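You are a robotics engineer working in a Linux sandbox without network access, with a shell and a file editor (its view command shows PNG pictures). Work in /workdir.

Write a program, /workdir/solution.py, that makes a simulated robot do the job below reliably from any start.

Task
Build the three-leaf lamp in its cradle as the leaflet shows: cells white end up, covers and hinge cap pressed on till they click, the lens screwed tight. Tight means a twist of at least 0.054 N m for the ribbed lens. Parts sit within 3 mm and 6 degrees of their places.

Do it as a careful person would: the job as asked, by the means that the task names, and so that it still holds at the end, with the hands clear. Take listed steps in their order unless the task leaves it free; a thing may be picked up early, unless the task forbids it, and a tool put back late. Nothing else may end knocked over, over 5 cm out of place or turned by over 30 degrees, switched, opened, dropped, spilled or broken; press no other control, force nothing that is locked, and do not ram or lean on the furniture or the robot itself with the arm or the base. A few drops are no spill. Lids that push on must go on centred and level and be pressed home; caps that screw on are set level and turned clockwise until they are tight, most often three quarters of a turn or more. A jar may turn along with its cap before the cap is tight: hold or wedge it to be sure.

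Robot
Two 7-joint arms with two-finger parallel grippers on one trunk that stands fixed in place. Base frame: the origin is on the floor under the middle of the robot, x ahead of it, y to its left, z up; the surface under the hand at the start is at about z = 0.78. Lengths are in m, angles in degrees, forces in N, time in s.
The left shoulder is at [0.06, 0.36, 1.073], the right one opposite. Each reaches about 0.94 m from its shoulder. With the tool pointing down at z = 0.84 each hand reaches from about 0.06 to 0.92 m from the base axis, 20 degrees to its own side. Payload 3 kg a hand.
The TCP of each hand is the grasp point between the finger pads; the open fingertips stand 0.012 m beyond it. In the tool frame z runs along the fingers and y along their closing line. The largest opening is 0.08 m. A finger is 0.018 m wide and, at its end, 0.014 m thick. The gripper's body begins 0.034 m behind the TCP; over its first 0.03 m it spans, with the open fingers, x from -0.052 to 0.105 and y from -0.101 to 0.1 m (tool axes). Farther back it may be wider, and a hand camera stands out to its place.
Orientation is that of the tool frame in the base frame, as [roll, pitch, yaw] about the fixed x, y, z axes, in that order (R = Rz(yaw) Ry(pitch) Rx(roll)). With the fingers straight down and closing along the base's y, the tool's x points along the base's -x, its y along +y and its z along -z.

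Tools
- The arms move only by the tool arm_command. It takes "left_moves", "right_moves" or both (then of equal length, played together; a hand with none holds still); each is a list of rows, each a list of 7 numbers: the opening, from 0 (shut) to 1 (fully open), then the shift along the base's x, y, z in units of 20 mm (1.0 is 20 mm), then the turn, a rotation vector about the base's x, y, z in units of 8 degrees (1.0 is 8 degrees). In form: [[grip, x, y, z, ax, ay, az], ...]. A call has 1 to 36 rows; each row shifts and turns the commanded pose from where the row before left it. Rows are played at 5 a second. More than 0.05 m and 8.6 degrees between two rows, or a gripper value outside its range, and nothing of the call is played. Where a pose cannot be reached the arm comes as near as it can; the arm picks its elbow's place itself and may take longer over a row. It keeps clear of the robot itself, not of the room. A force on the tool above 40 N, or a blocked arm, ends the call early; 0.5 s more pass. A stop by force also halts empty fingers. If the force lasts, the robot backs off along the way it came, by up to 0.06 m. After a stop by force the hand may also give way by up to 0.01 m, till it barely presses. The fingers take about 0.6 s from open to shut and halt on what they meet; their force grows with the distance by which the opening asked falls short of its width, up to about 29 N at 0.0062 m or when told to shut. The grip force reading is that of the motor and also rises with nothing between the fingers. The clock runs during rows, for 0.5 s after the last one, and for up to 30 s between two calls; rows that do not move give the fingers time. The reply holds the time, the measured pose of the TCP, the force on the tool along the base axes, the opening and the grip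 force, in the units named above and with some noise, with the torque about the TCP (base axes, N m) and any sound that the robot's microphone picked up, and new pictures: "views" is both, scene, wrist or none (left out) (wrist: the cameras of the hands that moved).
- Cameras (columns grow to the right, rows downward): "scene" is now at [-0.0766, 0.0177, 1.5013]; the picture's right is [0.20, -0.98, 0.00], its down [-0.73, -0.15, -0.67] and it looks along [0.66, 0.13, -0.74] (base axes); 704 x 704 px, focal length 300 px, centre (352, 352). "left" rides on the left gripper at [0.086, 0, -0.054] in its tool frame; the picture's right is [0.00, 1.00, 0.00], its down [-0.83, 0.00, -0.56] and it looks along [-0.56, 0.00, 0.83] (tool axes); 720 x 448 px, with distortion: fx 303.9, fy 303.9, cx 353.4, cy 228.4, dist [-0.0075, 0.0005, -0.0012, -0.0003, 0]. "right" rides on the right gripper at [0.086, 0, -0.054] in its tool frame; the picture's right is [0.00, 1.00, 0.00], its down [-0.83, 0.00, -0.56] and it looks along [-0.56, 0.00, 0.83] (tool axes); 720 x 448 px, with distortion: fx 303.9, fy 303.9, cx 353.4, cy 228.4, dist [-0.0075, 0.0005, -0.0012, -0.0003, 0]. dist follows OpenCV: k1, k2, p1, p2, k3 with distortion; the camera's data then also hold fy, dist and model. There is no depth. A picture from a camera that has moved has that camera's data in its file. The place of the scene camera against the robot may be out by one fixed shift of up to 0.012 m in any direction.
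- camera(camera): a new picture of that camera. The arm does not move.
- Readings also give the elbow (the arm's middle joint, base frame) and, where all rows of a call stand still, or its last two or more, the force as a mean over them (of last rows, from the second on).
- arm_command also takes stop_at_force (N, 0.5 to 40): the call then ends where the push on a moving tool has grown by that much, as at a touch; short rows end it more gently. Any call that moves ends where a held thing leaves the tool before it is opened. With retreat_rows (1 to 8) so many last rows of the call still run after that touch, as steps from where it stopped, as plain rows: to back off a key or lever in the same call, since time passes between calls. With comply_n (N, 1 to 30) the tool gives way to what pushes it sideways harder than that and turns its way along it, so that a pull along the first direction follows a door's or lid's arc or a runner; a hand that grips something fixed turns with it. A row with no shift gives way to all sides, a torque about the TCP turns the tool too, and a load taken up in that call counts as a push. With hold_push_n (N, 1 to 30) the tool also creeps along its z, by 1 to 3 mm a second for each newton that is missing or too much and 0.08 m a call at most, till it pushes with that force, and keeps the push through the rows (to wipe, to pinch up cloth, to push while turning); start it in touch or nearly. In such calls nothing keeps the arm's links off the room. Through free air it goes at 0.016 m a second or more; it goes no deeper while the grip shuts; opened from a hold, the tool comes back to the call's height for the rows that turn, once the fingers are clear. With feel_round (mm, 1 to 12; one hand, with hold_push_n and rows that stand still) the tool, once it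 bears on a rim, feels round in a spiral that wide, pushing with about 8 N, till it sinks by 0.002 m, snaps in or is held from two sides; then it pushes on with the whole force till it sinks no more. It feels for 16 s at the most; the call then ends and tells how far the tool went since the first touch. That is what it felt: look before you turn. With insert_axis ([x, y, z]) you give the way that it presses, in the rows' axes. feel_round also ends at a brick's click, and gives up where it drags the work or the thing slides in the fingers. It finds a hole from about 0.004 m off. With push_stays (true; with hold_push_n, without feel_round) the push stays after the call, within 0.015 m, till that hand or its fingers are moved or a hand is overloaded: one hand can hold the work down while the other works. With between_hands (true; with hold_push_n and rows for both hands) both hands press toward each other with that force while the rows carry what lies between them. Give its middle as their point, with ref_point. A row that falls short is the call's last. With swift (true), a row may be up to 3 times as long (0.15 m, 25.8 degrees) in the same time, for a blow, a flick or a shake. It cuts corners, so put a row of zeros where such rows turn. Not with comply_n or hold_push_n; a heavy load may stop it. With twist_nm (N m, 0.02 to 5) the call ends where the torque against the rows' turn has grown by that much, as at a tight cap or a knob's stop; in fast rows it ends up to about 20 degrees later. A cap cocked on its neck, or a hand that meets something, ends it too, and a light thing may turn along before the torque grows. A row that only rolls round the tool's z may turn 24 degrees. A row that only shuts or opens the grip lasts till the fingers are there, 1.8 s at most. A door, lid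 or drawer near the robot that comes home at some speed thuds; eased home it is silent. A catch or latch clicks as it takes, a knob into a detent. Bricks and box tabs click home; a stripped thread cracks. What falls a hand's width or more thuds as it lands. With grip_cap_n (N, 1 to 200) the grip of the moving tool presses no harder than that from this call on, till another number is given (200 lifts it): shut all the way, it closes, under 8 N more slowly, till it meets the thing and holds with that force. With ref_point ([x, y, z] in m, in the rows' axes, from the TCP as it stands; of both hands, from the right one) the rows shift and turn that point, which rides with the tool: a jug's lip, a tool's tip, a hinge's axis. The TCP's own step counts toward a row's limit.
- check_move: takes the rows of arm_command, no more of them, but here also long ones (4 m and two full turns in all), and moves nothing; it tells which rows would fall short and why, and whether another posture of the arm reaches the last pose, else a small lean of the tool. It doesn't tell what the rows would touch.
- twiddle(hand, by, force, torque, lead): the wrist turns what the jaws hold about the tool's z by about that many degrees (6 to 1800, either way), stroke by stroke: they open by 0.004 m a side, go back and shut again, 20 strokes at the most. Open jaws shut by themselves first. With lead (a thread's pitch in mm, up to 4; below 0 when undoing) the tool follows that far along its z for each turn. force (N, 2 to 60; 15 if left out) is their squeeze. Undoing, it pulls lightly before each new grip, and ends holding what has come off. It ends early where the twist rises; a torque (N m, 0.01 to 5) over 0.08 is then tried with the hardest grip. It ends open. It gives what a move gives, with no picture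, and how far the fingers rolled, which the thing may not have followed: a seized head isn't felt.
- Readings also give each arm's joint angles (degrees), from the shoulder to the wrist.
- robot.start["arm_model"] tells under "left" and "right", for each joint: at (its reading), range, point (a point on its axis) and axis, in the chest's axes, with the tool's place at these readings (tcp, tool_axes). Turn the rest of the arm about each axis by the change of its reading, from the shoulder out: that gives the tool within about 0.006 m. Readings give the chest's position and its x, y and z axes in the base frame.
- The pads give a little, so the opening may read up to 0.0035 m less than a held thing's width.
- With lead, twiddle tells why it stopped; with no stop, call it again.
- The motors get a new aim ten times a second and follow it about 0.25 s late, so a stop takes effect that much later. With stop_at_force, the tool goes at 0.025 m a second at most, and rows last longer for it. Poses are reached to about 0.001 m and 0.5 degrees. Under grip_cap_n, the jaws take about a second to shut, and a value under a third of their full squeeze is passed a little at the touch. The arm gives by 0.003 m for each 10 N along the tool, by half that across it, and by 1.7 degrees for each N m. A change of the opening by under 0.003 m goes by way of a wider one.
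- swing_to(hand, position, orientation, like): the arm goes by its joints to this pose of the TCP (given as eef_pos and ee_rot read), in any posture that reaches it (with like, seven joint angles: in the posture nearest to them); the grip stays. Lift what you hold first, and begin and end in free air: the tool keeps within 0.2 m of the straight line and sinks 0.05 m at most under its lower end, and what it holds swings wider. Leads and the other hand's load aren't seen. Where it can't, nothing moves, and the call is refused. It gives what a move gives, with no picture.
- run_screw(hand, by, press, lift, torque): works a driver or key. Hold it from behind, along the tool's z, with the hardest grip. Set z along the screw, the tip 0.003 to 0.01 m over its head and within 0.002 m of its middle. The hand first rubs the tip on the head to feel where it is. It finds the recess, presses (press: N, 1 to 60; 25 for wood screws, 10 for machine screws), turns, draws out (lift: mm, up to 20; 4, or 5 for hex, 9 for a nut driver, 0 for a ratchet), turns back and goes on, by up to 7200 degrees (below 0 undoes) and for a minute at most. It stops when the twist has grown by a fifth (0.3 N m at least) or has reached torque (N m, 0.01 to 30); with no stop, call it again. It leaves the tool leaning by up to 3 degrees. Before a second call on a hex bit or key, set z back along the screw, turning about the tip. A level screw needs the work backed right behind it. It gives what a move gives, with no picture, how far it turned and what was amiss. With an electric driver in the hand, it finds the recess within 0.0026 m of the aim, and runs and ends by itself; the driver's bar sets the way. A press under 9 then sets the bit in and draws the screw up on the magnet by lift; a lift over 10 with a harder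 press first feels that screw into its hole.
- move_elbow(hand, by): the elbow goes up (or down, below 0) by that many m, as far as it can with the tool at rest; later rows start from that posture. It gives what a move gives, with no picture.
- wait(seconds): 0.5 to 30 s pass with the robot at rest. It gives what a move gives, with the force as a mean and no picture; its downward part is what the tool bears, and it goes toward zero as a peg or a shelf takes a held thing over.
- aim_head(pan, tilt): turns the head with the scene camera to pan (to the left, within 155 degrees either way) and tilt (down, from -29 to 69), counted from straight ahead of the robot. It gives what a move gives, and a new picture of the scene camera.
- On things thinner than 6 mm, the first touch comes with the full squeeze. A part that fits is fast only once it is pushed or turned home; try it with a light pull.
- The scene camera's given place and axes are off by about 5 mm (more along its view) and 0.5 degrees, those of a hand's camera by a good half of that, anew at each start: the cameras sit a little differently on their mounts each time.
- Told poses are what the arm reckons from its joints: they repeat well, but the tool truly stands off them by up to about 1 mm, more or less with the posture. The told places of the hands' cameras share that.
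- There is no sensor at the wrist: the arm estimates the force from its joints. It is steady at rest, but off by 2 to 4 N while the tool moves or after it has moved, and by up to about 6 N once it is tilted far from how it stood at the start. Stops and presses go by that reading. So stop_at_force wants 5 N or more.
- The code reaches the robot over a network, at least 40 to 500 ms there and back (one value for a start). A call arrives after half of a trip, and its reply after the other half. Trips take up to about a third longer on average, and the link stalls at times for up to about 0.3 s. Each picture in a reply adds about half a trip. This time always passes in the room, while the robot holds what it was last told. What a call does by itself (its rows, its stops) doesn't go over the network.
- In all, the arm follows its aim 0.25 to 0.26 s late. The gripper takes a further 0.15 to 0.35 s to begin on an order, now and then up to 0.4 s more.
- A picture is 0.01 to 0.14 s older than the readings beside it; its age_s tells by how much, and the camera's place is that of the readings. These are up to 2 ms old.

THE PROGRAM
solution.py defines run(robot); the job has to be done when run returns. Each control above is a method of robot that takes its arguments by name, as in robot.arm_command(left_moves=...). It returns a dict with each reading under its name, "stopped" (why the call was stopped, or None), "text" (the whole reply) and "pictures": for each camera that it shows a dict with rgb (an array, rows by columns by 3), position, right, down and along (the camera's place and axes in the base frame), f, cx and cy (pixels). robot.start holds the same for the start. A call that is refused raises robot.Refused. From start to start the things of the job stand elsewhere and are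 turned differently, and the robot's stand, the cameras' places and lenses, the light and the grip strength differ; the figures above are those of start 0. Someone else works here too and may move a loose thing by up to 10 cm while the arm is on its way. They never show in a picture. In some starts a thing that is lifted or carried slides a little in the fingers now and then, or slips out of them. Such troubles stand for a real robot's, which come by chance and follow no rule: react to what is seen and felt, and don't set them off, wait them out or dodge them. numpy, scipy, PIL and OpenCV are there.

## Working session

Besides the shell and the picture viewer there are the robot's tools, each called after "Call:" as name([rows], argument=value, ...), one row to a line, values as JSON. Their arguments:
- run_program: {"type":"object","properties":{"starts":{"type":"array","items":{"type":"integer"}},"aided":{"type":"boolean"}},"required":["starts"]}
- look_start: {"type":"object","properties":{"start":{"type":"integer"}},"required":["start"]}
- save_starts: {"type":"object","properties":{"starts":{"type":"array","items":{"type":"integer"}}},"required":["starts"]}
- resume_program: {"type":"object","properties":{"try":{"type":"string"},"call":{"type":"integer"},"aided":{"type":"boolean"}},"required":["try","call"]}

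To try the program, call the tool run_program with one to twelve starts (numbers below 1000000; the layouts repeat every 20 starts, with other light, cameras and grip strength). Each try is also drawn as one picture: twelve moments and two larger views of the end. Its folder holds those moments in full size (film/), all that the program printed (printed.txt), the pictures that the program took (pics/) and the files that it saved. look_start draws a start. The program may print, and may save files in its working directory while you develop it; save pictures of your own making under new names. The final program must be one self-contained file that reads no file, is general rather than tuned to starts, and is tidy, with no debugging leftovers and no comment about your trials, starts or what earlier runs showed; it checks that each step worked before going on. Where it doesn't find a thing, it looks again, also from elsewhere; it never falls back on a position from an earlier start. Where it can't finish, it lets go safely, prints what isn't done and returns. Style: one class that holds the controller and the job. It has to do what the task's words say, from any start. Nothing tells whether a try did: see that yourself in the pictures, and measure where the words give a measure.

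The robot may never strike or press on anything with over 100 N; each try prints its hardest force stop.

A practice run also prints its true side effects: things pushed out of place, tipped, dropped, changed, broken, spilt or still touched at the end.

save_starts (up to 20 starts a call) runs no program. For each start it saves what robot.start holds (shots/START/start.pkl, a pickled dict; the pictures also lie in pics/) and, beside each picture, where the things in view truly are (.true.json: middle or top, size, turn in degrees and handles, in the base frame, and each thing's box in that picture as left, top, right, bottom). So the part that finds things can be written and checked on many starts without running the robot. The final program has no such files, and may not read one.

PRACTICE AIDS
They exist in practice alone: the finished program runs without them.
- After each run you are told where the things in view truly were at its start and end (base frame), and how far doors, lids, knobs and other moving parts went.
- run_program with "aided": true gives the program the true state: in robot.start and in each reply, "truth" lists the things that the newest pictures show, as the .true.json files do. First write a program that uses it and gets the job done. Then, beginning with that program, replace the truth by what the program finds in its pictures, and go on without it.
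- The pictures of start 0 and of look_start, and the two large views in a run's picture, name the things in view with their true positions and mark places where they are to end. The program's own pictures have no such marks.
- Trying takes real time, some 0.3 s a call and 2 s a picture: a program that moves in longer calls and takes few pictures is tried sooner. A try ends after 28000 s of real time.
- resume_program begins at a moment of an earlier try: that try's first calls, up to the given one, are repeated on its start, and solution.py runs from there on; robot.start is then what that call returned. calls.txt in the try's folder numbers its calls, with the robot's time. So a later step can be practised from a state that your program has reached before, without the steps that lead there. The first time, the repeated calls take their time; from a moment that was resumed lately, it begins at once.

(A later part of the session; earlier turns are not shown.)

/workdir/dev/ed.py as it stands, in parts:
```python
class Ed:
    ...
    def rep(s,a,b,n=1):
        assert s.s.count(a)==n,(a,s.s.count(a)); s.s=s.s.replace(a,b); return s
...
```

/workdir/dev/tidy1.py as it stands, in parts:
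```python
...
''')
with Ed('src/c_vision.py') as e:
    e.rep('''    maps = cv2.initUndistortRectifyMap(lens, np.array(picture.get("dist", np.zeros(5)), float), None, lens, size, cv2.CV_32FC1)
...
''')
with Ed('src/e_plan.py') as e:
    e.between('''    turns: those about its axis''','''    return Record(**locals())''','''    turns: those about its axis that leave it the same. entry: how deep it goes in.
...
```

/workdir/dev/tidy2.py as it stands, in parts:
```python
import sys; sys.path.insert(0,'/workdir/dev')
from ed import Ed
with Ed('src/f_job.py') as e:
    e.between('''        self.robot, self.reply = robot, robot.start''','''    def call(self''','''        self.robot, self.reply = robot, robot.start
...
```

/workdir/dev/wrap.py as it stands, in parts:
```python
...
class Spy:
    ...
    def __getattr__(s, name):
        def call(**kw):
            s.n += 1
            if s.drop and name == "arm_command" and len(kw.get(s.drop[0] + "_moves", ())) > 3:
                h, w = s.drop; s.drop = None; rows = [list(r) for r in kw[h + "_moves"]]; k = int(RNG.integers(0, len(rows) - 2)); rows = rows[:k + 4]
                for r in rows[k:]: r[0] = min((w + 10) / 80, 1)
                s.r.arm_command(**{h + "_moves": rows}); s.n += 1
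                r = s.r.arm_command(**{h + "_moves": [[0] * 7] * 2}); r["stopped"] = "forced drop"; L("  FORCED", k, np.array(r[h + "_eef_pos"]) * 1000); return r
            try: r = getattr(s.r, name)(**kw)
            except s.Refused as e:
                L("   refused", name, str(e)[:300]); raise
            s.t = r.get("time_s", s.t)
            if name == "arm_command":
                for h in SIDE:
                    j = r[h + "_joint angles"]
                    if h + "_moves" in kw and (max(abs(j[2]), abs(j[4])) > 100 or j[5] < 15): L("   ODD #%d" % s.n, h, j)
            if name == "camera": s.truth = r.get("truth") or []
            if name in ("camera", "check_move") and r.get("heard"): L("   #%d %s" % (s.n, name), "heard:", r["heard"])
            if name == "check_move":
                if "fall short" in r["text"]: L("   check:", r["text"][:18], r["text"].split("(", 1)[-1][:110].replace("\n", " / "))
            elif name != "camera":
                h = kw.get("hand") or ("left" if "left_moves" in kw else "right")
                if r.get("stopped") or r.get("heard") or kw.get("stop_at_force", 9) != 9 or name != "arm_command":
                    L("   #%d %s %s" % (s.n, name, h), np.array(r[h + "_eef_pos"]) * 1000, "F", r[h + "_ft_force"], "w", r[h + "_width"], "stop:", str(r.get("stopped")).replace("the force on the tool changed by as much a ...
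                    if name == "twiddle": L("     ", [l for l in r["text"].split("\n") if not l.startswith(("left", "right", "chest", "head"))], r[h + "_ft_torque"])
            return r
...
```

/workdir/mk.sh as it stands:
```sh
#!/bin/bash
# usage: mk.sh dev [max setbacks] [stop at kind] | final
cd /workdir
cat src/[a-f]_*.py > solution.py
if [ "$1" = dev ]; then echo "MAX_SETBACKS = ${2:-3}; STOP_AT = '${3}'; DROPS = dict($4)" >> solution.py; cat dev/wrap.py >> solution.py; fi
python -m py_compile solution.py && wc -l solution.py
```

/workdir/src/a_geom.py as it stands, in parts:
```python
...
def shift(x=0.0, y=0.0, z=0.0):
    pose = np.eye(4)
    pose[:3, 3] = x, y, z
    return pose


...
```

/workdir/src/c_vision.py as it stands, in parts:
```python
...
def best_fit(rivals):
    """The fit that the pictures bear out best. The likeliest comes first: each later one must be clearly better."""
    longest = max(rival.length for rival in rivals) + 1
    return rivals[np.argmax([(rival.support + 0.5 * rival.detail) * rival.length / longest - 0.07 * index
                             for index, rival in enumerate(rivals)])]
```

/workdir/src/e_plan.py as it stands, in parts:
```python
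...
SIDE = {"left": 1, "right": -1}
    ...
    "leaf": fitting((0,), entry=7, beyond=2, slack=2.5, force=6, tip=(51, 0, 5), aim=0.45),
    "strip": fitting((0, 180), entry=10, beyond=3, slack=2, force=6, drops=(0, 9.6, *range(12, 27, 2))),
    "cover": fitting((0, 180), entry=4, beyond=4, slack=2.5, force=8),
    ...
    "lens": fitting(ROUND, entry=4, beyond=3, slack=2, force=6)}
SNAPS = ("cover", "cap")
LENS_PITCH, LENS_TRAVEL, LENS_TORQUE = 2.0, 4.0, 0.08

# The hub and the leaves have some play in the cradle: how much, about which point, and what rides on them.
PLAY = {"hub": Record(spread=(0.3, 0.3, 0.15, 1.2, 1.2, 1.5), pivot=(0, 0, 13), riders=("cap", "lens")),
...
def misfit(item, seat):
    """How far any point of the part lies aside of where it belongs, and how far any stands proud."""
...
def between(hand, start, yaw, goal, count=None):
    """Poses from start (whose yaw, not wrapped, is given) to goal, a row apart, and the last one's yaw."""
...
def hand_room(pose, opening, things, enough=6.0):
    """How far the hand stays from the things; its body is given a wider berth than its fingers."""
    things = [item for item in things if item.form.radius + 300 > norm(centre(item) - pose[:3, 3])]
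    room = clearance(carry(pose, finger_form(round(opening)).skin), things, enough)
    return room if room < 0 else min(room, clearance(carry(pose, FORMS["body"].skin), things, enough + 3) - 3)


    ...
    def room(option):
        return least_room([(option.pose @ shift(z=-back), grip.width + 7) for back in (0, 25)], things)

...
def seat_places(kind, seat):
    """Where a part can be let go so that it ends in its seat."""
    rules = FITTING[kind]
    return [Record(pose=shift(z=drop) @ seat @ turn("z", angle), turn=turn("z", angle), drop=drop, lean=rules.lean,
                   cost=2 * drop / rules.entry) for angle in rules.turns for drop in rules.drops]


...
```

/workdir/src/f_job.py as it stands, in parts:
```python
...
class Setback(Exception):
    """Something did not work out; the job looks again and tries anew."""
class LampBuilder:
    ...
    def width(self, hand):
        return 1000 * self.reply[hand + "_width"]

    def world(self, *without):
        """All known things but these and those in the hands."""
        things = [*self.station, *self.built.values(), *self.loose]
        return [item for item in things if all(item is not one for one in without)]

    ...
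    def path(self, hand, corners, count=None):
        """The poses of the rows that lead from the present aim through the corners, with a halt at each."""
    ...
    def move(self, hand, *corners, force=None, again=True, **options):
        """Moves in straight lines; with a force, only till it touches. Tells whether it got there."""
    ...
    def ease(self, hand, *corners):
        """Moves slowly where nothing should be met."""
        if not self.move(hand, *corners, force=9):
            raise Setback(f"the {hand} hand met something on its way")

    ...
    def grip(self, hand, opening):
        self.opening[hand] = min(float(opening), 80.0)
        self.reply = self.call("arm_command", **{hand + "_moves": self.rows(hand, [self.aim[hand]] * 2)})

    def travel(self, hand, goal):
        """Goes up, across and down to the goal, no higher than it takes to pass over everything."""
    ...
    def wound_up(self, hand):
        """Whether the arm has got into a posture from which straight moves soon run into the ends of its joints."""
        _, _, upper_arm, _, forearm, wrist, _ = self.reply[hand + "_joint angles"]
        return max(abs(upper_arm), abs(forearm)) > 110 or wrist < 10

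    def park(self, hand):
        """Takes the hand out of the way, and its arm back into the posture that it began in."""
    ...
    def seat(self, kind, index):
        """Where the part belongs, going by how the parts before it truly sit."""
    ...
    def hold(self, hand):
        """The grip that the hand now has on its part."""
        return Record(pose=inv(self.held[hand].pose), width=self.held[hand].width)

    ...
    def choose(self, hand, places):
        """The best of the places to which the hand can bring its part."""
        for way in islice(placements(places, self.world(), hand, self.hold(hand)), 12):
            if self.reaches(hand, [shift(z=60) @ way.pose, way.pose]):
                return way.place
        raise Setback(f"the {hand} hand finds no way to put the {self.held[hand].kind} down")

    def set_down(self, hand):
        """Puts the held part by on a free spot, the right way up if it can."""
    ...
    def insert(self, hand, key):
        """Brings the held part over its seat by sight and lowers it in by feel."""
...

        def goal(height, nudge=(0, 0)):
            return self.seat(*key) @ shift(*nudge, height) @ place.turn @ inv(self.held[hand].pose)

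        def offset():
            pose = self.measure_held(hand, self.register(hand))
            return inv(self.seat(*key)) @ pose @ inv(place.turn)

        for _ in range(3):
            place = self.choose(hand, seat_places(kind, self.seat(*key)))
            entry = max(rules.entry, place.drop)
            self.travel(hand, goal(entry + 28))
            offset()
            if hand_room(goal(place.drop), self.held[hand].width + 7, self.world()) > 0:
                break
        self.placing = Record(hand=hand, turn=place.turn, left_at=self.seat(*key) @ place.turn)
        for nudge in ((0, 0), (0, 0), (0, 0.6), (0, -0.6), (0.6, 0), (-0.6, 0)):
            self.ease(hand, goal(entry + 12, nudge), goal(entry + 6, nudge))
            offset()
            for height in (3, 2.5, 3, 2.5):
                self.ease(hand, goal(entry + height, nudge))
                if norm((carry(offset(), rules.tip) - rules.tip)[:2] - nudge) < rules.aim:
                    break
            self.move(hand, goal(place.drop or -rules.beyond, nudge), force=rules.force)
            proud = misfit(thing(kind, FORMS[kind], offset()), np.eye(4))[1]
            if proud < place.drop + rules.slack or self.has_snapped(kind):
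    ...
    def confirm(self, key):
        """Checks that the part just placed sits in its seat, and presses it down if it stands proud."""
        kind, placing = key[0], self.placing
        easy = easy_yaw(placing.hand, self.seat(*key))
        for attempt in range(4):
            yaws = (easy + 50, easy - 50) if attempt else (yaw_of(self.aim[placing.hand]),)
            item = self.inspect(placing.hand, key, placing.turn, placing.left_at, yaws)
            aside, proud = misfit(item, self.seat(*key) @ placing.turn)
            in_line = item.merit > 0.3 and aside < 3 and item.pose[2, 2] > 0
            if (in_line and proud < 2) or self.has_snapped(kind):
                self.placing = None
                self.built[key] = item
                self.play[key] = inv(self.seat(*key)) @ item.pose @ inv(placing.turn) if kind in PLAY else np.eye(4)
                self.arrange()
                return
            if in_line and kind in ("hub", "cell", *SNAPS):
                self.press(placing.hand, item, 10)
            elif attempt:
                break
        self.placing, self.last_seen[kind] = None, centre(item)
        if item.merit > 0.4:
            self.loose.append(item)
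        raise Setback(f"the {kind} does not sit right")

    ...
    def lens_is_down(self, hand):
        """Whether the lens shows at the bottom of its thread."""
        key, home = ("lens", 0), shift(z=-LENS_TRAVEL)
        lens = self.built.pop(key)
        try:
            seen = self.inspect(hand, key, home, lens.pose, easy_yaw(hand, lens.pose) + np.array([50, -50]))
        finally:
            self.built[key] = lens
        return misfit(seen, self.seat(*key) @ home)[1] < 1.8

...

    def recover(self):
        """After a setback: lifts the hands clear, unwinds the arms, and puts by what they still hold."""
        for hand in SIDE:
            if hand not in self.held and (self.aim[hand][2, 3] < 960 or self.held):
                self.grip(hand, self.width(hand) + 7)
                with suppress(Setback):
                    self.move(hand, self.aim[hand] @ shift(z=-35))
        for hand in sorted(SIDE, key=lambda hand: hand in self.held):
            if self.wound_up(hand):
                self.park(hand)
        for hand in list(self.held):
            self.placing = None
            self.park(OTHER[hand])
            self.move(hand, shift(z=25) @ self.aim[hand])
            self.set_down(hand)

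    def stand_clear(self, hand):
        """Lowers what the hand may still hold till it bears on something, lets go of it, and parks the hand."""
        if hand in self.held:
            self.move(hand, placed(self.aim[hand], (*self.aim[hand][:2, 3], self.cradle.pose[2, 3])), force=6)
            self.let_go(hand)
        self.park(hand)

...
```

```bash
cd /workdir; python - <<'E'
import sys; sys.path.insert(0,'/workdir/dev')
from ed import Ed
with Ed('src/c_vision.py') as e:
    e.between('''    longest = max(rival.length''','''                             for index, rival in''','''    full = min(max(rival.length for rival in rivals), 1.15 * rivals[0].length) + 1
    return rivals[np.argmax([(rival.support + 0.5 * rival.detail) * min(rival.length / full, 1) - 0.07 * index
''')
with Ed('src/e_plan.py') as e:
    e.rep('''entry=10, beyond=3, slack=2, force=6''','''entry=10, beyond=3, slack=5, force=6''')
    e.rep('''SNAPS = ("cover", "cap")
''','''SNAPS = ("cover", "cap")
# How well a part's outline must show to be taken as in its seat; an empty seat has some of the same edges.
SEEN = {"hub": 0.3, "cell": 0.36, "leaf": 0.4, "strip": 0.6, "cover": 0.65, "cap": 0.42, "lens": 0.46}
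''')
with Ed('src/f_job.py') as e:
    e.rep('''in_line = item.merit > 0.3 and''','''in_line = item.merit > SEEN[kind] and''')
    e.rep('''        if item.merit > 0.4:
            self.loose.append(item)''','''        if item.merit > SEEN[kind]:
            self.loose.append(item)''')
    e.rep('''        return misfit(seen, self.seat(*key) @ home)[1] < 1.8''','''        return seen.merit > SEEN["lens"] and misfit(seen, self.seat(*key) @ home)[1] < 1.8''')
    e.between('''        for _ in range(3):
            place = self.choose(hand, seat_places''','''            self.ease(hand, goal(entry + 12''','''        def room():
            return hand_room(goal(place.drop), self.held[hand].width + 7, self.world())

        for _ in range(3):
            place = self.choose(hand, seat_places(kind, self.seat(*key)))
            entry = max(rules.entry, place.drop)
            self.travel(hand, goal(entry + 28))
            offset()
            if room() > 0:
                break
        self.placing = Record(hand=hand, turn=place.turn, left_at=self.seat(*key) @ place.turn)
        for nudge in ((0, 0), (0, 0), (0, 0.6), (0, -0.6), (0.6, 0), (-0.6, 0)):
            if room() < -5:
                raise Setback(f"the {kind} has slid too far in the fingers")
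''')
    e.between('''    def recover(self):''','''    def stand_clear''','''    def recover(self):
        """After a setback: lifts the hands clear, unwinds the arms, and puts by what they still hold."""
        for hand in set(SIDE) - set(self.held):
            if self.aim[hand][2, 3] < 960 or self.held:
                self.grip(hand, self.width(hand) + 7)
                with suppress(Setback):
                    self.move(hand, self.aim[hand] @ shift(z=-35))
            if self.held or self.wound_up(hand):
                self.park(hand)
        for hand in list(self.held):
            self.placing = None
            try:
                self.move(hand, shift(z=25) @ self.aim[hand])
                self.set_down(hand)
            except Setback:
                self.park(hand)
                raise

''')
    e.rep("for hand in set(SIDE) - set(self.held):","for hand in [hand for hand in SIDE if hand not in self.held]:")
E
sed -n '/def hand_over/,/return taker/p' src/f_job.py
```

```text
    def hand_over(self, giver, seat):
        """Passes the held part to the other hand, in a grip with which that one can seat it."""
        kind, taker, things = self.held[giver].kind, OTHER[giver], self.world()
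        self.measure_held(giver, self.look(giver))
        for way in islice(handovers(kind, self.seating(kind, seat, things), things, giver, self.hold(giver)), 12):
            if self.reaches(giver, [way.pose]):
                self.travel(giver, way.pose)
                if self.reaches(taker, [way.taking @ shift(z=-110), way.taking]):
                    break
        else:
            raise Setback(f"the hands find no way to pass the {kind} on")
        part = thing(kind, FORMS[kind], self.measure_held(giver, self.look(giver)))
        self.opening[taker] = min(way.grip.width + 14, 80)
        self.travel(taker, part.pose @ way.grip.pose @ shift(z=-110))
        self.move(taker, part.pose @ way.grip.pose @ shift(z=-45))
        self.grasp(taker, part, way.grip, [])
        self.let_go(giver)
        self.move(giver, self.aim[giver] @ shift(z=-80))
        self.park(giver)
        return taker
```

```bash
cd /workdir; sed -i 's/self.move(hand, self.aim\[hand\] @ shift(z=-35))/self.move(hand, self.aim[hand] @ shift(z=-45))/' src/f_job.py; sed -i 's/(max(abs(j\[2\]), abs(j\[4\])) > 100 or j\[5\] < 15)/(max(abs(j[2]), abs(j[4])) > 155 or j[5] < 5)/' dev/wrap.py; ./mk.sh dev 12; cp -r src dev/src_042
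```

```text
2105 solution.py
```

Call:
run_program(starts=[86,87,88,89,90,91,92,93], aided=true)

```text
start 86: the program ran to its end; ended at 771 s after 458 calls; force stops 1, the hardest at 40 N; side effects: none; picture: runs/042_start86/film.png
truly, at the start (base frame, m): orange hub middle [0.539, 0.36, 0.825], turned -70.0 degrees; purple cell middle [0.403, 0.395, 0.813], turned -90.0 degrees; grey leaf middle [0.416, 0.477, 0.794], turned -46.0 degrees; light strip middle [0.397, -0.055, 0.8], turned -90.0 degrees; purple cell middle [0.403, 0.35, 0.813], turned -90.0 degrees; grey leaf middle [0.425, 0.585, 0.786], turned -161.0 degrees; light strip middle [0.475, -0.055, 0.8], turned -90.0 degrees; purple cell middle [0.403, 0.305, 0.813], turned -90.0 degrees; grey leaf middle [0.667, 0.457, 0.787], turned 117.0 degrees; light strip middle [0.553, -0.055, 0.8], turned -90.0 degrees; opal cover middle [0.399, -0.288, 0.786], turned -157.0 degrees; opal cover middle [0.493, -0.156, 0.794], turned -2.0 degrees; opal cover middle [0.607, -0.226, 0.791], turned 90.0 degrees; orange hinge cap middle [0.543, 0.246, 0.801], turned -90.0 degrees; ribbed lens middle [0.543, 0.058, 0.801], turned -90.0 degrees; press ram middle [0.826, -0.296, 1.079], slid to 0.0 (shut 0.0, open 0.105)
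truly, at the end (base frame, m): orange hub middle [0.448, 0.157, 0.833], turned 29.0 degrees; grey leaf middle [0.412, 0.22, 0.863], turned 120.0 degrees; grey leaf middle [0.53, 0.15, 0.863], turned 0.0 degrees; grey leaf middle [0.411, 0.083, 0.863], turned -120.0 degrees; opal cover middle [0.537, 0.15, 0.872], turned 0.0 degrees; opal cover middle [0.408, 0.077, 0.872], turned 60.0 degrees; opal cover middle [0.408, 0.226, 0.872], turned 120.0 degrees; orange hinge cap middle [0.451, 0.151, 0.881], turned -32.0 degrees; ribbed lens middle [0.451, 0.151, 0.901], turned -90.0 degrees; battery middle [0.388, -0.481, 0.793], turned -4.0 degrees; driver board middle [0.409, -0.5, 0.786], turned to -0.0 degrees (shut 0.0, open 170.0); battery middle [0.487, -0.504, 0.793], turned 174.0 degrees; battery middle [0.409, -0.616, 0.793], turned -173.0 degrees; battery middle [0.463, -0.592, 0.793], turned 9.0 degrees; driver board middle [0.462, -0.482, 0.786], turned to -0.0 degrees (shut 0.0, open 170.0); driver board middle [0.381, -0.598, 0.786], turned to -0.0 degrees (shut 0.0, open 170.0)
truly, parts that move: press ram slides from 0 (shut) to 105 (open) mm: 0 at the start, 0 to 0 on the way, 0 at the end; battery lead turns from 0 (shut) to 110 (open) degrees: -0 at the start, -0 to -0 on the way, -0 at the end; green press button slides from 0 (shut) to 5 (open) mm: -0 at the start, -0 to -0 on the way, -0 at the end; driver board turns from 0 (shut) to 170 (open) degrees: -0 at the start, -0 to -0 on the way, -0 at the end; driver board turns from 0 (shut) to 170 (open) degrees: -0 at the start, -0 to -0 on the way, -0 at the end; driver board turns from 0 (shut) to 170 (open) degrees: -0 at the start, -0 to -0 on the way, -0 at the end
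setback: the fingers did not shut on the cover as they should
setback: the cap is not where it was
the lamp is built

start 87: the program ran to its end; ended at 829 s after 422 calls; force stops 0; side effects: none; picture: runs/042_start87/film.png
truly, at the start (base frame, m): orange hub middle [0.639, 0.16, 0.825], turned -70.0 degrees; purple cell middle [0.503, 0.195, 0.813], turned -90.0 degrees; grey leaf middle [0.477, 0.326, 0.794], turned -129.0 degrees; light strip middle [0.497, -0.255, 0.8], turned -90.0 degrees; purple cell middle [0.503, 0.15, 0.813], turned -90.0 degrees; grey leaf middle [0.585, 0.328, 0.794], turned -73.0 degrees; light strip middle [0.575, -0.255, 0.8], turned -90.0 degrees; purple cell middle [0.535, 0.099, 0.813], turned 118.0 degrees; grey leaf middle [0.678, 0.332, 0.794], turned -102.0 degrees; light strip middle [0.653, -0.255, 0.8], turned -90.0 degrees; opal cover middle [0.459, -0.371, 0.794], turned -5.0 degrees; opal cover middle [0.617, -0.504, 0.786], turned 167.0 degrees; opal cover middle [0.721, -0.336, 0.791], turned -18.0 degrees; orange hinge cap middle [0.643, 0.046, 0.801], turned -90.0 degrees; ribbed lens middle [0.558, -0.424, 0.801], turned -54.0 degrees; lamp leaflet middle [0.807, 0.023, 0.913], turned -90.0 degrees
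truly, at the end (base frame, m): orange hub middle [0.548, -0.044, 0.833], turned 30.0 degrees; grey leaf middle [0.631, -0.05, 0.863], turned -1.0 degrees; grey leaf middle [0.511, -0.118, 0.863], turned -120.0 degrees; grey leaf middle [0.512, 0.019, 0.863], turned 120.0 degrees; opal cover middle [0.638, -0.05, 0.872], turned 0.0 degrees; opal cover middle [0.508, 0.025, 0.872], turned -60.0 degrees; opal cover middle [0.508, -0.124, 0.872], turned 60.0 degrees; orange hinge cap middle [0.551, -0.05, 0.881], turned -85.0 degrees; ribbed lens middle [0.551, -0.05, 0.901], turned -19.0 degrees; battery middle [0.488, -0.68, 0.793], turned -4.0 degrees; driver board middle [0.509, -0.7, 0.786], turned to -0.0 degrees (shut 0.0, open 170.0); driver board middle [0.562, -0.682, 0.786], turned to -0.0 degrees (shut 0.0, open 170.0); battery middle [0.587, -0.704, 0.793], turned 174.0 degrees
truly, parts that move: battery lead turns from 0 (shut) to 110 (open) degrees: -0 at the start, -0 to -0 on the way, -0 at the end; green press button slides from 0 (shut) to 5 (open) mm: -0 at the start, -0 to -0 on the way, -0 at the end; driver board turns from 0 (shut) to 170 (open) degrees: -0 at the start, -0 to -0 on the way, -0 at the end; driver board turns from 0 (shut) to 170 (open) degrees: -0 at the start, -0 to -0 on the way, -0 at the end; driver board turns from 0 (shut) to 170 (open) degrees: -0 at the start, -0 to -0 on the way, -0 at the end
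the lamp is built

start 88: the program ran to its end; ended at 832 s after 444 calls; force stops 0; side effects: none; picture: runs/042_start88/film.png
truly, at the start (base frame, m): orange hub middle [0.763, 0.326, 0.817], turned 73.0 degrees; purple cell middle [0.457, 0.465, 0.787], turned 178.0 degrees; grey leaf middle [0.497, 0.365, 0.794], turned 90.0 degrees; light strip middle [0.497, -0.155, 0.8], turned -90.0 degrees; purple cell middle [0.503, 0.25, 0.813], turned -90.0 degrees; grey leaf middle [0.577, 0.404, 0.794], turned -67.0 degrees; light strip middle [0.575, -0.155, 0.8], turned -90.0 degrees; purple cell middle [0.503, 0.205, 0.813], turned -90.0 degrees; grey leaf middle [0.701, 0.477, 0.786], turned -69.0 degrees; light strip middle [0.653, -0.155, 0.8], turned -90.0 degrees; opal cover middle [0.51, -0.255, 0.794], turned -163.0 degrees; opal cover middle [0.496, -0.398, 0.786], turned -159.0 degrees; opal cover middle [0.687, -0.386, 0.786], turned -30.0 degrees; orange hinge cap middle [0.643, 0.146, 0.801], turned -90.0 degrees; ribbed lens middle [0.748, -0.211, 0.793], turned -153.0 degrees; lamp cradle middle [0.572, 0.05, 0.825], turned -90.0 degrees
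truly, at the end (base frame, m): orange hub middle [0.548, 0.044, 0.833], turned 149.0 degrees; grey leaf middle [0.631, 0.05, 0.863], turned 0.0 degrees; grey leaf middle [0.512, 0.12, 0.863], turned 120.0 degrees; grey leaf middle [0.511, -0.018, 0.863], turned -120.0 degrees; opal cover middle [0.508, -0.024, 0.872], turned -120.0 degrees; opal cover middle [0.637, 0.05, 0.872], turned -180.0 degrees; opal cover middle [0.509, 0.125, 0.872], turned 120.0 degrees; orange hinge cap middle [0.551, 0.05, 0.881], turned -52.0 degrees; ribbed lens middle [0.551, 0.05, 0.901], turned -103.0 degrees; battery middle [0.488, -0.581, 0.793], turned -4.0 degrees; driver board middle [0.509, -0.6, 0.786], turned to -0.0 degrees (shut 0.0, open 170.0); driver board middle [0.562, -0.582, 0.786], turned to -0.0 degrees (shut 0.0, open 170.0); battery middle [0.587, -0.604, 0.793], turned 174.0 degrees; driver board middle [0.481, -0.698, 0.786], turned to -0.0 degrees (shut 0.0, open 170.0); battery middle [0.509, -0.716, 0.793], turned -173.0 degrees; battery middle [0.563, -0.692, 0.793], turned 9.0 degrees
truly, parts that move: green press button slides from 0 (shut) to 5 (open) mm: -0 at the start, -0 to -0 on the way, -0 at the end; battery lead turns from 0 (shut) to 110 (open) degrees: -0 at the start, -0 to -0 on the way, -0 at the end; driver board turns from 0 (shut) to 170 (open) degrees: -0 at the start, -0 to -0 on the way, -0 at the end; driver board turns from 0 (shut) to 170 (open) degrees: -0 at the start, -0 to -0 on the way, -0 at the end; driver board turns from 0 (shut) to 170 (open) degrees: -0 at the start, -0 to -0 on the way, -0 at the end
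the lamp is built

start 89: the program ran to its end; ended at 1098 s after 829 calls; force stops 0; side effects: none; picture: runs/042_start89/film.png
truly, at the start (base frame, m): orange hub middle [0.739, 0.21, 0.825], turned -70.0 degrees; purple cell middle [0.689, 0.285, 0.813], turned -35.0 degrees; grey leaf middle [0.587, 0.386, 0.794], turned 138.0 degrees; light strip middle [0.597, -0.205, 0.8], turned -90.0 degrees; purple cell middle [0.603, 0.2, 0.813], turned -90.0 degrees; grey leaf middle [0.761, 0.397, 0.792], turned 32.0 degrees; light strip middle [0.675, -0.205, 0.8], turned -90.0 degrees; purple cell middle [0.603, 0.155, 0.813], turned -90.0 degrees; grey leaf middle [0.8, 0.314, 0.794], turned -9.0 degrees; light strip middle [0.753, -0.205, 0.8], turned -90.0 degrees; opal cover middle [0.597, -0.322, 0.794], turned -90.0 degrees; opal cover middle [0.773, -0.448, 0.786], turned -137.0 degrees; opal cover middle [0.696, -0.33, 0.794], turned -18.0 degrees; orange hinge cap middle [0.743, 0.096, 0.801], turned -90.0 degrees; ribbed lens middle [0.743, -0.092, 0.801], turned -90.0 degrees; lamp cradle middle [0.672, 0.0, 0.825], turned -90.0 degrees
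truly, at the end (base frame, m): orange hub middle [0.648, 0.008, 0.833], turned 25.0 degrees; purple cell middle [0.658, 0.015, 0.857], turned -54.0 degrees; grey leaf middle [0.654, 0.496, 0.786], turned 149.0 degrees; light strip middle [0.597, -0.205, 0.8], turned -90.0 degrees; purple cell middle [0.635, 0.004, 0.857], turned -146.0 degrees; grey leaf middle [0.729, 0.0, 0.864], turned -1.0 degrees; light strip middle [0.675, -0.205, 0.8], turned -90.0 degrees; purple cell middle [0.655, -0.01, 0.858], turned -89.0 degrees; grey leaf middle [0.698, 0.325, 0.794], turned 120.0 degrees; light strip middle [0.753, -0.205, 0.8], turned -90.0 degrees; opal cover middle [0.597, -0.322, 0.794], turned -90.0 degrees; opal cover middle [0.773, -0.448, 0.786], turned -137.0 degrees; opal cover middle [0.696, -0.33, 0.794], turned -18.0 degrees; orange hinge cap middle [0.743, 0.096, 0.801], turned -90.0 degrees; ribbed lens middle [0.743, -0.092, 0.801], turned -90.0 degrees; battery middle [0.588, -0.63, 0.793], turned -4.0 degrees
truly, parts that move: battery lead turns from 0 (shut) to 110 (open) degrees: -0 at the start, -0 to -0 on the way, -0 at the end
setback: the leaf does not go into its place
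setback: the leaf does not go into its place
setback: the leaf does not go into its place
setback: the leaf does not go into its place
setback: the leaf does not go into its place
setback: the leaf does not go into its place
setback: the leaf does not go into its place
setback: the leaf does not go into its place
not done: leaf 2 of 3, leaf 3 of 3, strip 1 of 3, strip 2 of 3, strip 3 of 3, cover 1 of 3, cover 2 of 3, cover 3 of 3, cap 1 of 1, lens 1 of 1, screwing the lens tight

start 90: the program ran to its end; ended at 682 s after 418 calls; force stops 0; side effects: none; picture: runs/042_start90/film.png
truly, at the start (base frame, m): orange hub middle [0.6, 0.154, 0.825], turned -107.0 degrees; purple cell middle [0.62, 0.258, 0.813], turned -143.0 degrees; grey leaf middle [0.466, 0.336, 0.794], turned -61.0 degrees; light strip middle [0.497, -0.255, 0.8], turned -90.0 degrees; purple cell middle [0.503, 0.15, 0.813], turned -90.0 degrees; grey leaf middle [0.575, 0.265, 0.794], turned 90.0 degrees; light strip middle [0.575, -0.255, 0.8], turned -90.0 degrees; purple cell middle [0.503, 0.105, 0.813], turned -90.0 degrees; grey leaf middle [0.696, 0.268, 0.794], turned 33.0 degrees; light strip middle [0.653, -0.255, 0.8], turned -90.0 degrees; opal cover middle [0.501, -0.442, 0.792], turned -32.0 degrees; opal cover middle [0.596, -0.443, 0.793], turned 68.0 degrees; opal cover middle [0.704, -0.443, 0.79], turned 8.0 degrees; orange hinge cap middle [0.643, 0.046, 0.801], turned -90.0 degrees; ribbed lens middle [0.643, -0.142, 0.801], turned -90.0 degrees; lamp cradle middle [0.572, -0.05, 0.825], turned -90.0 degrees
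truly, at the end (base frame, m): orange hub middle [0.548, -0.056, 0.833], turned 150.0 degrees; grey leaf middle [0.631, -0.05, 0.863], turned -1.0 degrees; grey leaf middle [0.511, 0.02, 0.863], turned 120.0 degrees; grey leaf middle [0.511, -0.118, 0.863], turned -120.0 degrees; opal cover middle [0.637, -0.05, 0.872], turned -1.0 degrees; opal cover middle [0.508, 0.025, 0.872], turned 120.0 degrees; opal cover middle [0.508, -0.124, 0.872], turned 60.0 degrees; orange hinge cap middle [0.551, -0.05, 0.881], turned -30.0 degrees; ribbed lens middle [0.551, -0.05, 0.901], turned -114.0 degrees; battery middle [0.488, -0.68, 0.793], turned -4.0 degrees; driver board middle [0.509, -0.7, 0.786], turned to -0.0 degrees (shut 0.0, open 170.0); driver board middle [0.562, -0.682, 0.786], turned to -0.0 degrees (shut 0.0, open 170.0); battery middle [0.587, -0.704, 0.793], turned 174.0 degrees; battery middle [0.651, -0.68, 0.793], turned 3.0 degrees; driver board middle [0.482, -0.798, 0.786], turned to -0.0 degrees (shut 0.0, open 170.0)
truly, parts that move: battery lead turns from 0 (shut) to 110 (open) degrees: -0 at the start, -0 to -0 on the way, -0 at the end; green press button slides from 0 (shut) to 5 (open) mm: -0 at the start, -0 to -0 on the way, -0 at the end; driver board turns from 0 (shut) to 170 (open) degrees: -0 at the start, -0 to -0 on the way, -0 at the end; driver board turns from 0 (shut) to 170 (open) degrees: -0 at the start, -0 to -0 on the way, -0 at the end; driver board turns from 0 (shut) to 170 (open) degrees: -0 at the start, -0 to -0 on the way, -0 at the end; driver board turns from 0 (shut) to 170 (open) degrees: -0 at the start, -0 to -0 on the way, -0 at the end
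the lamp is built

start 91: the program ran to its end; ended at 722 s after 431 calls; force stops 0; side effects: none; picture: runs/042_start91/film.png
truly, at the start (base frame, m): orange hub middle [0.589, 0.26, 0.825], turned -70.0 degrees; purple cell middle [0.401, 0.506, 0.805], turned -140.0 degrees; grey leaf middle [0.697, 0.472, 0.787], turned -7.0 degrees; light strip middle [0.447, -0.155, 0.8], turned -90.0 degrees; purple cell middle [0.453, 0.25, 0.813], turned -90.0 degrees; grey leaf middle [0.48, 0.396, 0.794], turned 98.0 degrees; light strip middle [0.525, -0.155, 0.8], turned -90.0 degrees; purple cell middle [0.488, 0.194, 0.813], turned 17.0 degrees; grey leaf middle [0.603, 0.365, 0.794], turned 90.0 degrees; light strip middle [0.603, -0.155, 0.8], turned -90.0 degrees; opal cover middle [0.486, -0.361, 0.791], turned 87.0 degrees; opal cover middle [0.672, -0.257, 0.791], turned -154.0 degrees; opal cover middle [0.652, -0.387, 0.786], turned 165.0 degrees; orange hinge cap middle [0.593, 0.146, 0.801], turned -90.0 degrees; ribbed lens middle [0.593, -0.042, 0.801], turned -90.0 degrees; lamp cradle middle [0.522, 0.05, 0.825], turned -90.0 degrees
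truly, at the end (base frame, m): orange hub middle [0.498, 0.056, 0.833], turned 29.0 degrees; grey leaf middle [0.461, -0.018, 0.863], turned -120.0 degrees; grey leaf middle [0.581, 0.048, 0.863], turned -1.0 degrees; grey leaf middle [0.463, 0.12, 0.863], turned 120.0 degrees; opal cover middle [0.458, -0.024, 0.872], turned 60.0 degrees; opal cover middle [0.46, 0.125, 0.872], turned -61.0 degrees; opal cover middle [0.588, 0.048, 0.872], turned 179.0 degrees; orange hinge cap middle [0.502, 0.05, 0.881], turned -23.0 degrees; ribbed lens middle [0.502, 0.05, 0.901], turned -124.0 degrees; battery middle [0.438, -0.581, 0.793], turned -4.0 degrees; driver board middle [0.459, -0.6, 0.786], turned to -0.0 degrees (shut 0.0, open 170.0); driver board middle [0.512, -0.582, 0.786], turned to -0.0 degrees (shut 0.0, open 170.0); battery middle [0.537, -0.604, 0.793], turned 174.0 degrees; driver board middle [0.431, -0.698, 0.786], turned to -0.0 degrees (shut 0.0, open 170.0); battery middle [0.459, -0.716, 0.793], turned -173.0 degrees; battery middle [0.513, -0.692, 0.793], turned 9.0 degrees
truly, parts that move: press ram slides from 0 (shut) to 105 (open) mm: 0 at the start, 0 to 0 on the way, 0 at the end; battery lead turns from 0 (shut) to 110 (open) degrees: -0 at the start, -0 to -0 on the way, -0 at the end; green press button slides from 0 (shut) to 5 (open) mm: -0 at the start, -0 to -0 on the way, -0 at the end; driver board turns from 0 (shut) to 170 (open) degrees: -0 at the start, -0 to -0 on the way, -0 at the end; driver board turns from 0 (shut) to 170 (open) degrees: -0 at the start, -0 to -0 on the way, -0 at the end; driver board turns from 0 (shut) to 170 (open) degrees: -0 at the start, -0 to -0 on the way, -0 at the end; driver board turns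 from 0 (shut) to 170 (open) degrees: -0 at the start, -0 to -0 on the way, -0 at the end
setback: the leaf is not where it was
the lamp is built

start 92: the program ran to its end; ended at 744 s after 427 calls; force stops 0; side effects: none; picture: runs/042_start92/film.png
truly, at the start (base frame, m): orange hub middle [0.689, 0.21, 0.825], turned -70.0 degrees; purple cell middle [0.553, 0.245, 0.813], turned -90.0 degrees; grey leaf middle [0.515, 0.325, 0.794], turned 106.0 degrees; light strip middle [0.547, -0.205, 0.8], turned -90.0 degrees; purple cell middle [0.553, 0.2, 0.813], turned -90.0 degrees; grey leaf middle [0.625, 0.315, 0.794], turned 90.0 degrees; light strip middle [0.625, -0.205, 0.8], turned -90.0 degrees; purple cell middle [0.553, 0.155, 0.813], turned -90.0 degrees; grey leaf middle [0.814, 0.386, 0.787], turned -126.0 degrees; light strip middle [0.703, -0.205, 0.8], turned -90.0 degrees; opal cover middle [0.522, -0.395, 0.79], turned 178.0 degrees; opal cover middle [0.626, -0.288, 0.794], turned -179.0 degrees; opal cover middle [0.626, -0.403, 0.792], turned 119.0 degrees; orange hinge cap middle [0.693, 0.096, 0.801], turned -90.0 degrees; ribbed lens middle [0.799, -0.317, 0.793], turned -98.0 degrees; lamp cradle middle [0.622, 0.0, 0.825], turned -90.0 degrees
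truly, at the end (base frame, m): orange hub middle [0.598, 0.006, 0.833], turned 29.0 degrees; grey leaf middle [0.681, 0.0, 0.863], turned 0.0 degrees; grey leaf middle [0.561, -0.068, 0.863], turned -120.0 degrees; grey leaf middle [0.562, 0.07, 0.863], turned 120.0 degrees; opal cover middle [0.558, -0.073, 0.872], turned -120.0 degrees; opal cover middle [0.688, 0.0, 0.872], turned 180.0 degrees; opal cover middle [0.559, 0.075, 0.872], turned 120.0 degrees; orange hinge cap middle [0.602, 0.0, 0.881], turned -40.0 degrees; ribbed lens middle [0.602, 0.0, 0.901], turned -35.0 degrees; battery middle [0.538, -0.63, 0.793], turned -4.0 degrees; driver board middle [0.559, -0.65, 0.786], turned to -0.0 degrees (shut 0.0, open 170.0); driver board middle [0.612, -0.632, 0.786], turned to -0.0 degrees (shut 0.0, open 170.0); battery middle [0.637, -0.654, 0.793], turned 174.0 degrees; driver board middle [0.532, -0.748, 0.786], turned to -0.0 degrees (shut 0.0, open 170.0); battery middle [0.559, -0.766, 0.793], turned -173.0 degrees
truly, parts that move: battery lead turns from 0 (shut) to 110 (open) degrees: -0 at the start, -0 to -0 on the way, -0 at the end; green press button slides from 0 (shut) to 5 (open) mm: -0 at the start, -0 to -0 on the way, -0 at the end; driver board turns from 0 (shut) to 170 (open) degrees: -0 at the start, -0 to -0 on the way, -0 at the end; press ram slides from 0 (shut) to 105 (open) mm: 0 at the start, 0 to 0 on the way, 0 at the end; driver board turns from 0 (shut) to 170 (open) degrees: -0 at the start, -0 to -0 on the way, -0 at the end; driver board turns from 0 (shut) to 170 (open) degrees: -0 at the start, -0 to -0 on the way, -0 at the end; driver board turns from 0 (shut) to 170 (open) degrees: -0 at the start, -0 to -0 on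 the way, -0 at the end
the lamp is built

start 93: the program ran to its end; ended at 689 s after 419 calls; force stops 0; side effects: none; picture: runs/042_start93/film.png
truly, at the start (base frame, m): orange hub middle [0.693, 0.359, 0.817], turned 119.0 degrees; purple cell middle [0.453, 0.245, 0.813], turned -90.0 degrees; grey leaf middle [0.411, 0.288, 0.794], turned -91.0 degrees; light strip middle [0.447, -0.205, 0.8], turned -90.0 degrees; purple cell middle [0.453, 0.2, 0.813], turned -90.0 degrees; grey leaf middle [0.502, 0.312, 0.794], turned 23.0 degrees; light strip middle [0.525, -0.205, 0.8], turned -90.0 degrees; purple cell middle [0.453, 0.155, 0.813], turned -90.0 degrees; grey leaf middle [0.603, 0.315, 0.794], turned 90.0 degrees; light strip middle [0.603, -0.205, 0.8], turned -90.0 degrees; opal cover middle [0.432, -0.304, 0.794], turned 2.0 degrees; opal cover middle [0.55, -0.368, 0.794], turned -1.0 degrees; opal cover middle [0.683, -0.362, 0.791], turned 160.0 degrees; orange hinge cap middle [0.593, 0.096, 0.801], turned -90.0 degrees; ribbed lens middle [0.593, -0.092, 0.801], turned -90.0 degrees; lamp leaflet middle [0.766, 0.004, 0.913], turned -91.0 degrees
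truly, at the end (base frame, m): orange hub middle [0.498, -0.006, 0.834], turned 151.0 degrees; grey leaf middle [0.581, 0.0, 0.863], turned -1.0 degrees; grey leaf middle [0.462, 0.069, 0.863], turned 120.0 degrees; grey leaf middle [0.461, -0.068, 0.863], turned -120.0 degrees; opal cover middle [0.587, 0.0, 0.872], turned 0.0 degrees; opal cover middle [0.458, 0.075, 0.872], turned 119.0 degrees; opal cover middle [0.458, -0.074, 0.872], turned -120.0 degrees; orange hinge cap middle [0.501, 0.0, 0.881], turned -46.0 degrees; ribbed lens middle [0.501, 0.0, 0.901], turned -100.0 degrees; battery middle [0.438, -0.63, 0.793], turned -4.0 degrees; driver board middle [0.459, -0.65, 0.786], turned to -0.0 degrees (shut 0.0, open 170.0); driver board middle [0.512, -0.632, 0.786], turned to -0.0 degrees (shut 0.0, open 170.0); battery middle [0.537, -0.654, 0.793], turned 174.0 degrees; battery middle [0.601, -0.63, 0.793], turned 3.0 degrees; driver board middle [0.577, -0.652, 0.786], turned to 0.0 degrees (shut 0.0, open 170.0); driver board middle [0.432, -0.748, 0.786], turned to -0.0 degrees (shut 0.0, open 170.0)
truly, parts that move: press ram slides from 0 (shut) to 105 (open) mm: 0 at the start, 0 to 0 on the way, 0 at the end; battery lead turns from 0 (shut) to 110 (open) degrees: -0 at the start, -0 to -0 on the way, -0 at the end; green press button slides from 0 (shut) to 5 (open) mm: -0 at the start, -0 to -0 on the way, -0 at the end; driver board turns from 0 (shut) to 170 (open) degrees: -0 at the start, -0 to -0 on the way, -0 at the end; driver board turns from 0 (shut) to 170 (open) degrees: -0 at the start, -0 to -0 on the way, -0 at the end; driver board turns from 0 (shut) to 170 (open) degrees: -0 at the start, -0 to -0 on the way, -0 at the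 end; driver board turns from 0 (shut) to 170 (open) degrees: 0 at the start, 0 to 0 on the way, 0 at the end; driver board turns from 0 (shut) to 170 (open) degrees: -0 at the start, -0 to -0 on the way, -0 at the end
the lamp is built
```

```bash
cd /workdir; ls; wc -l src/*; python dev/sum.py 042; ls runs | tail -20
```

```text
__pycache__
dev
mk.sh
pics
runs
shots
solution.py
src
start0
v
  243 src/a_geom.py
  127 src/b_models.py
  195 src/c_vision.py
  216 src/d_detect.py
  379 src/e_plan.py
  791 src/f_job.py
 1951 total
042_start86 ['cover,1:SETBACK the fingers did not shut on the cover as they should', 'cap,0:SETBACK the cap is not where it was call 390 v 130'] S_S__S_S | rolled ['709.0', '2.0'] | worst misfit 1.2 0.9 merit 0.56 end call 458 t 771.4 cpu 134
042_start87 [] _SS__S_S | rolled ['694.0', '2.0'] | worst misfit 1.4 1.2 merit 0.52 end call 422 t 828.8 cpu 118
042_start88 ['cell,0:hand over'] S_S_S__S | rolled ['709.0', '2.0'] | worst misfit 1.3 1.1 merit 0.48 end call 444 t 832.0 cpu 155
042_start89 ['leaf,1:SETBACK the leaf does not go into its place call 216 v 84', 'leaf,1:set down', 'leaf,1:29 held', 'leaf,1:SETBACK the leaf does not go into its place call 299 v 118', 'leaf,1:set down', 'leaf,1:31 held', 'leaf,1:press', 'leaf,1:SETBACK the leaf does not go into its place call 387 v 153', 'leaf,1:set down', 'leaf,1:32 held', 'leaf,1:press', 'leaf,1:SETBACK the leaf does not go into its place call 467 v 184', 'leaf,1:set down', 'leaf,1:28 held', 'leaf,1:press', 'leaf,1:SETBACK the leaf does not go into its place call 563 v 223', 'leaf,1:set down', 'leaf,1:36 held', 'leaf,1:press', 'leaf,1:SETBACK the leaf does not go into its place call 649 v 257', 'leaf,1:set down', 'leaf,1:31 held', 'leaf,1:press', 'leaf,1:SETBACK the leaf does not go into its place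 call 733 v 290', 'leaf,1:set down', 'leaf,1:30 held', 'leaf,1:press', 'leaf,1:SETBACK the leaf does not go into its place call 817 v 323', 'leaf,1:set down', 'leaf,1:30 held']  | rolled [] | worst misfit 1.3 0.4 merit 0.50 end call 829 t 1098.2 cpu 176
042_start90 [] S_S_S__S | rolled ['720.0', '2.0'] | worst misfit 1.2 1.2 merit 0.57 end call 418 t 682.1 cpu 113
042_start91 ['leaf,1:SETBACK the leaf is not where it was call 159 v 58'] S__SS__S | rolled ['719.0', '3.0'] | worst misfit 1.3 1.2 merit 0.58 end call 431 t 721.8 cpu 117
042_start92 [] S_S_S__S | rolled ['714.0', '2.0'] | worst misfit 1.2 1.3 merit 0.56 end call 427 t 744.1 cpu 112
042_start93 [] S_S__S_S | rolled ['709.0', '3.0'] | worst misfit 1.1 1.3 merit 0.49 end call 419 t 688.6 cpu 109
039_start75
040_start75
041_start77
041_start78
041_start79
041_start80
041_start81
041_start82
041_start83
041_start84
041_start85
041_start86
042_start86
042_start87
042_start88
042_start89
042_start90
042_start91
042_start92
042_start93
```

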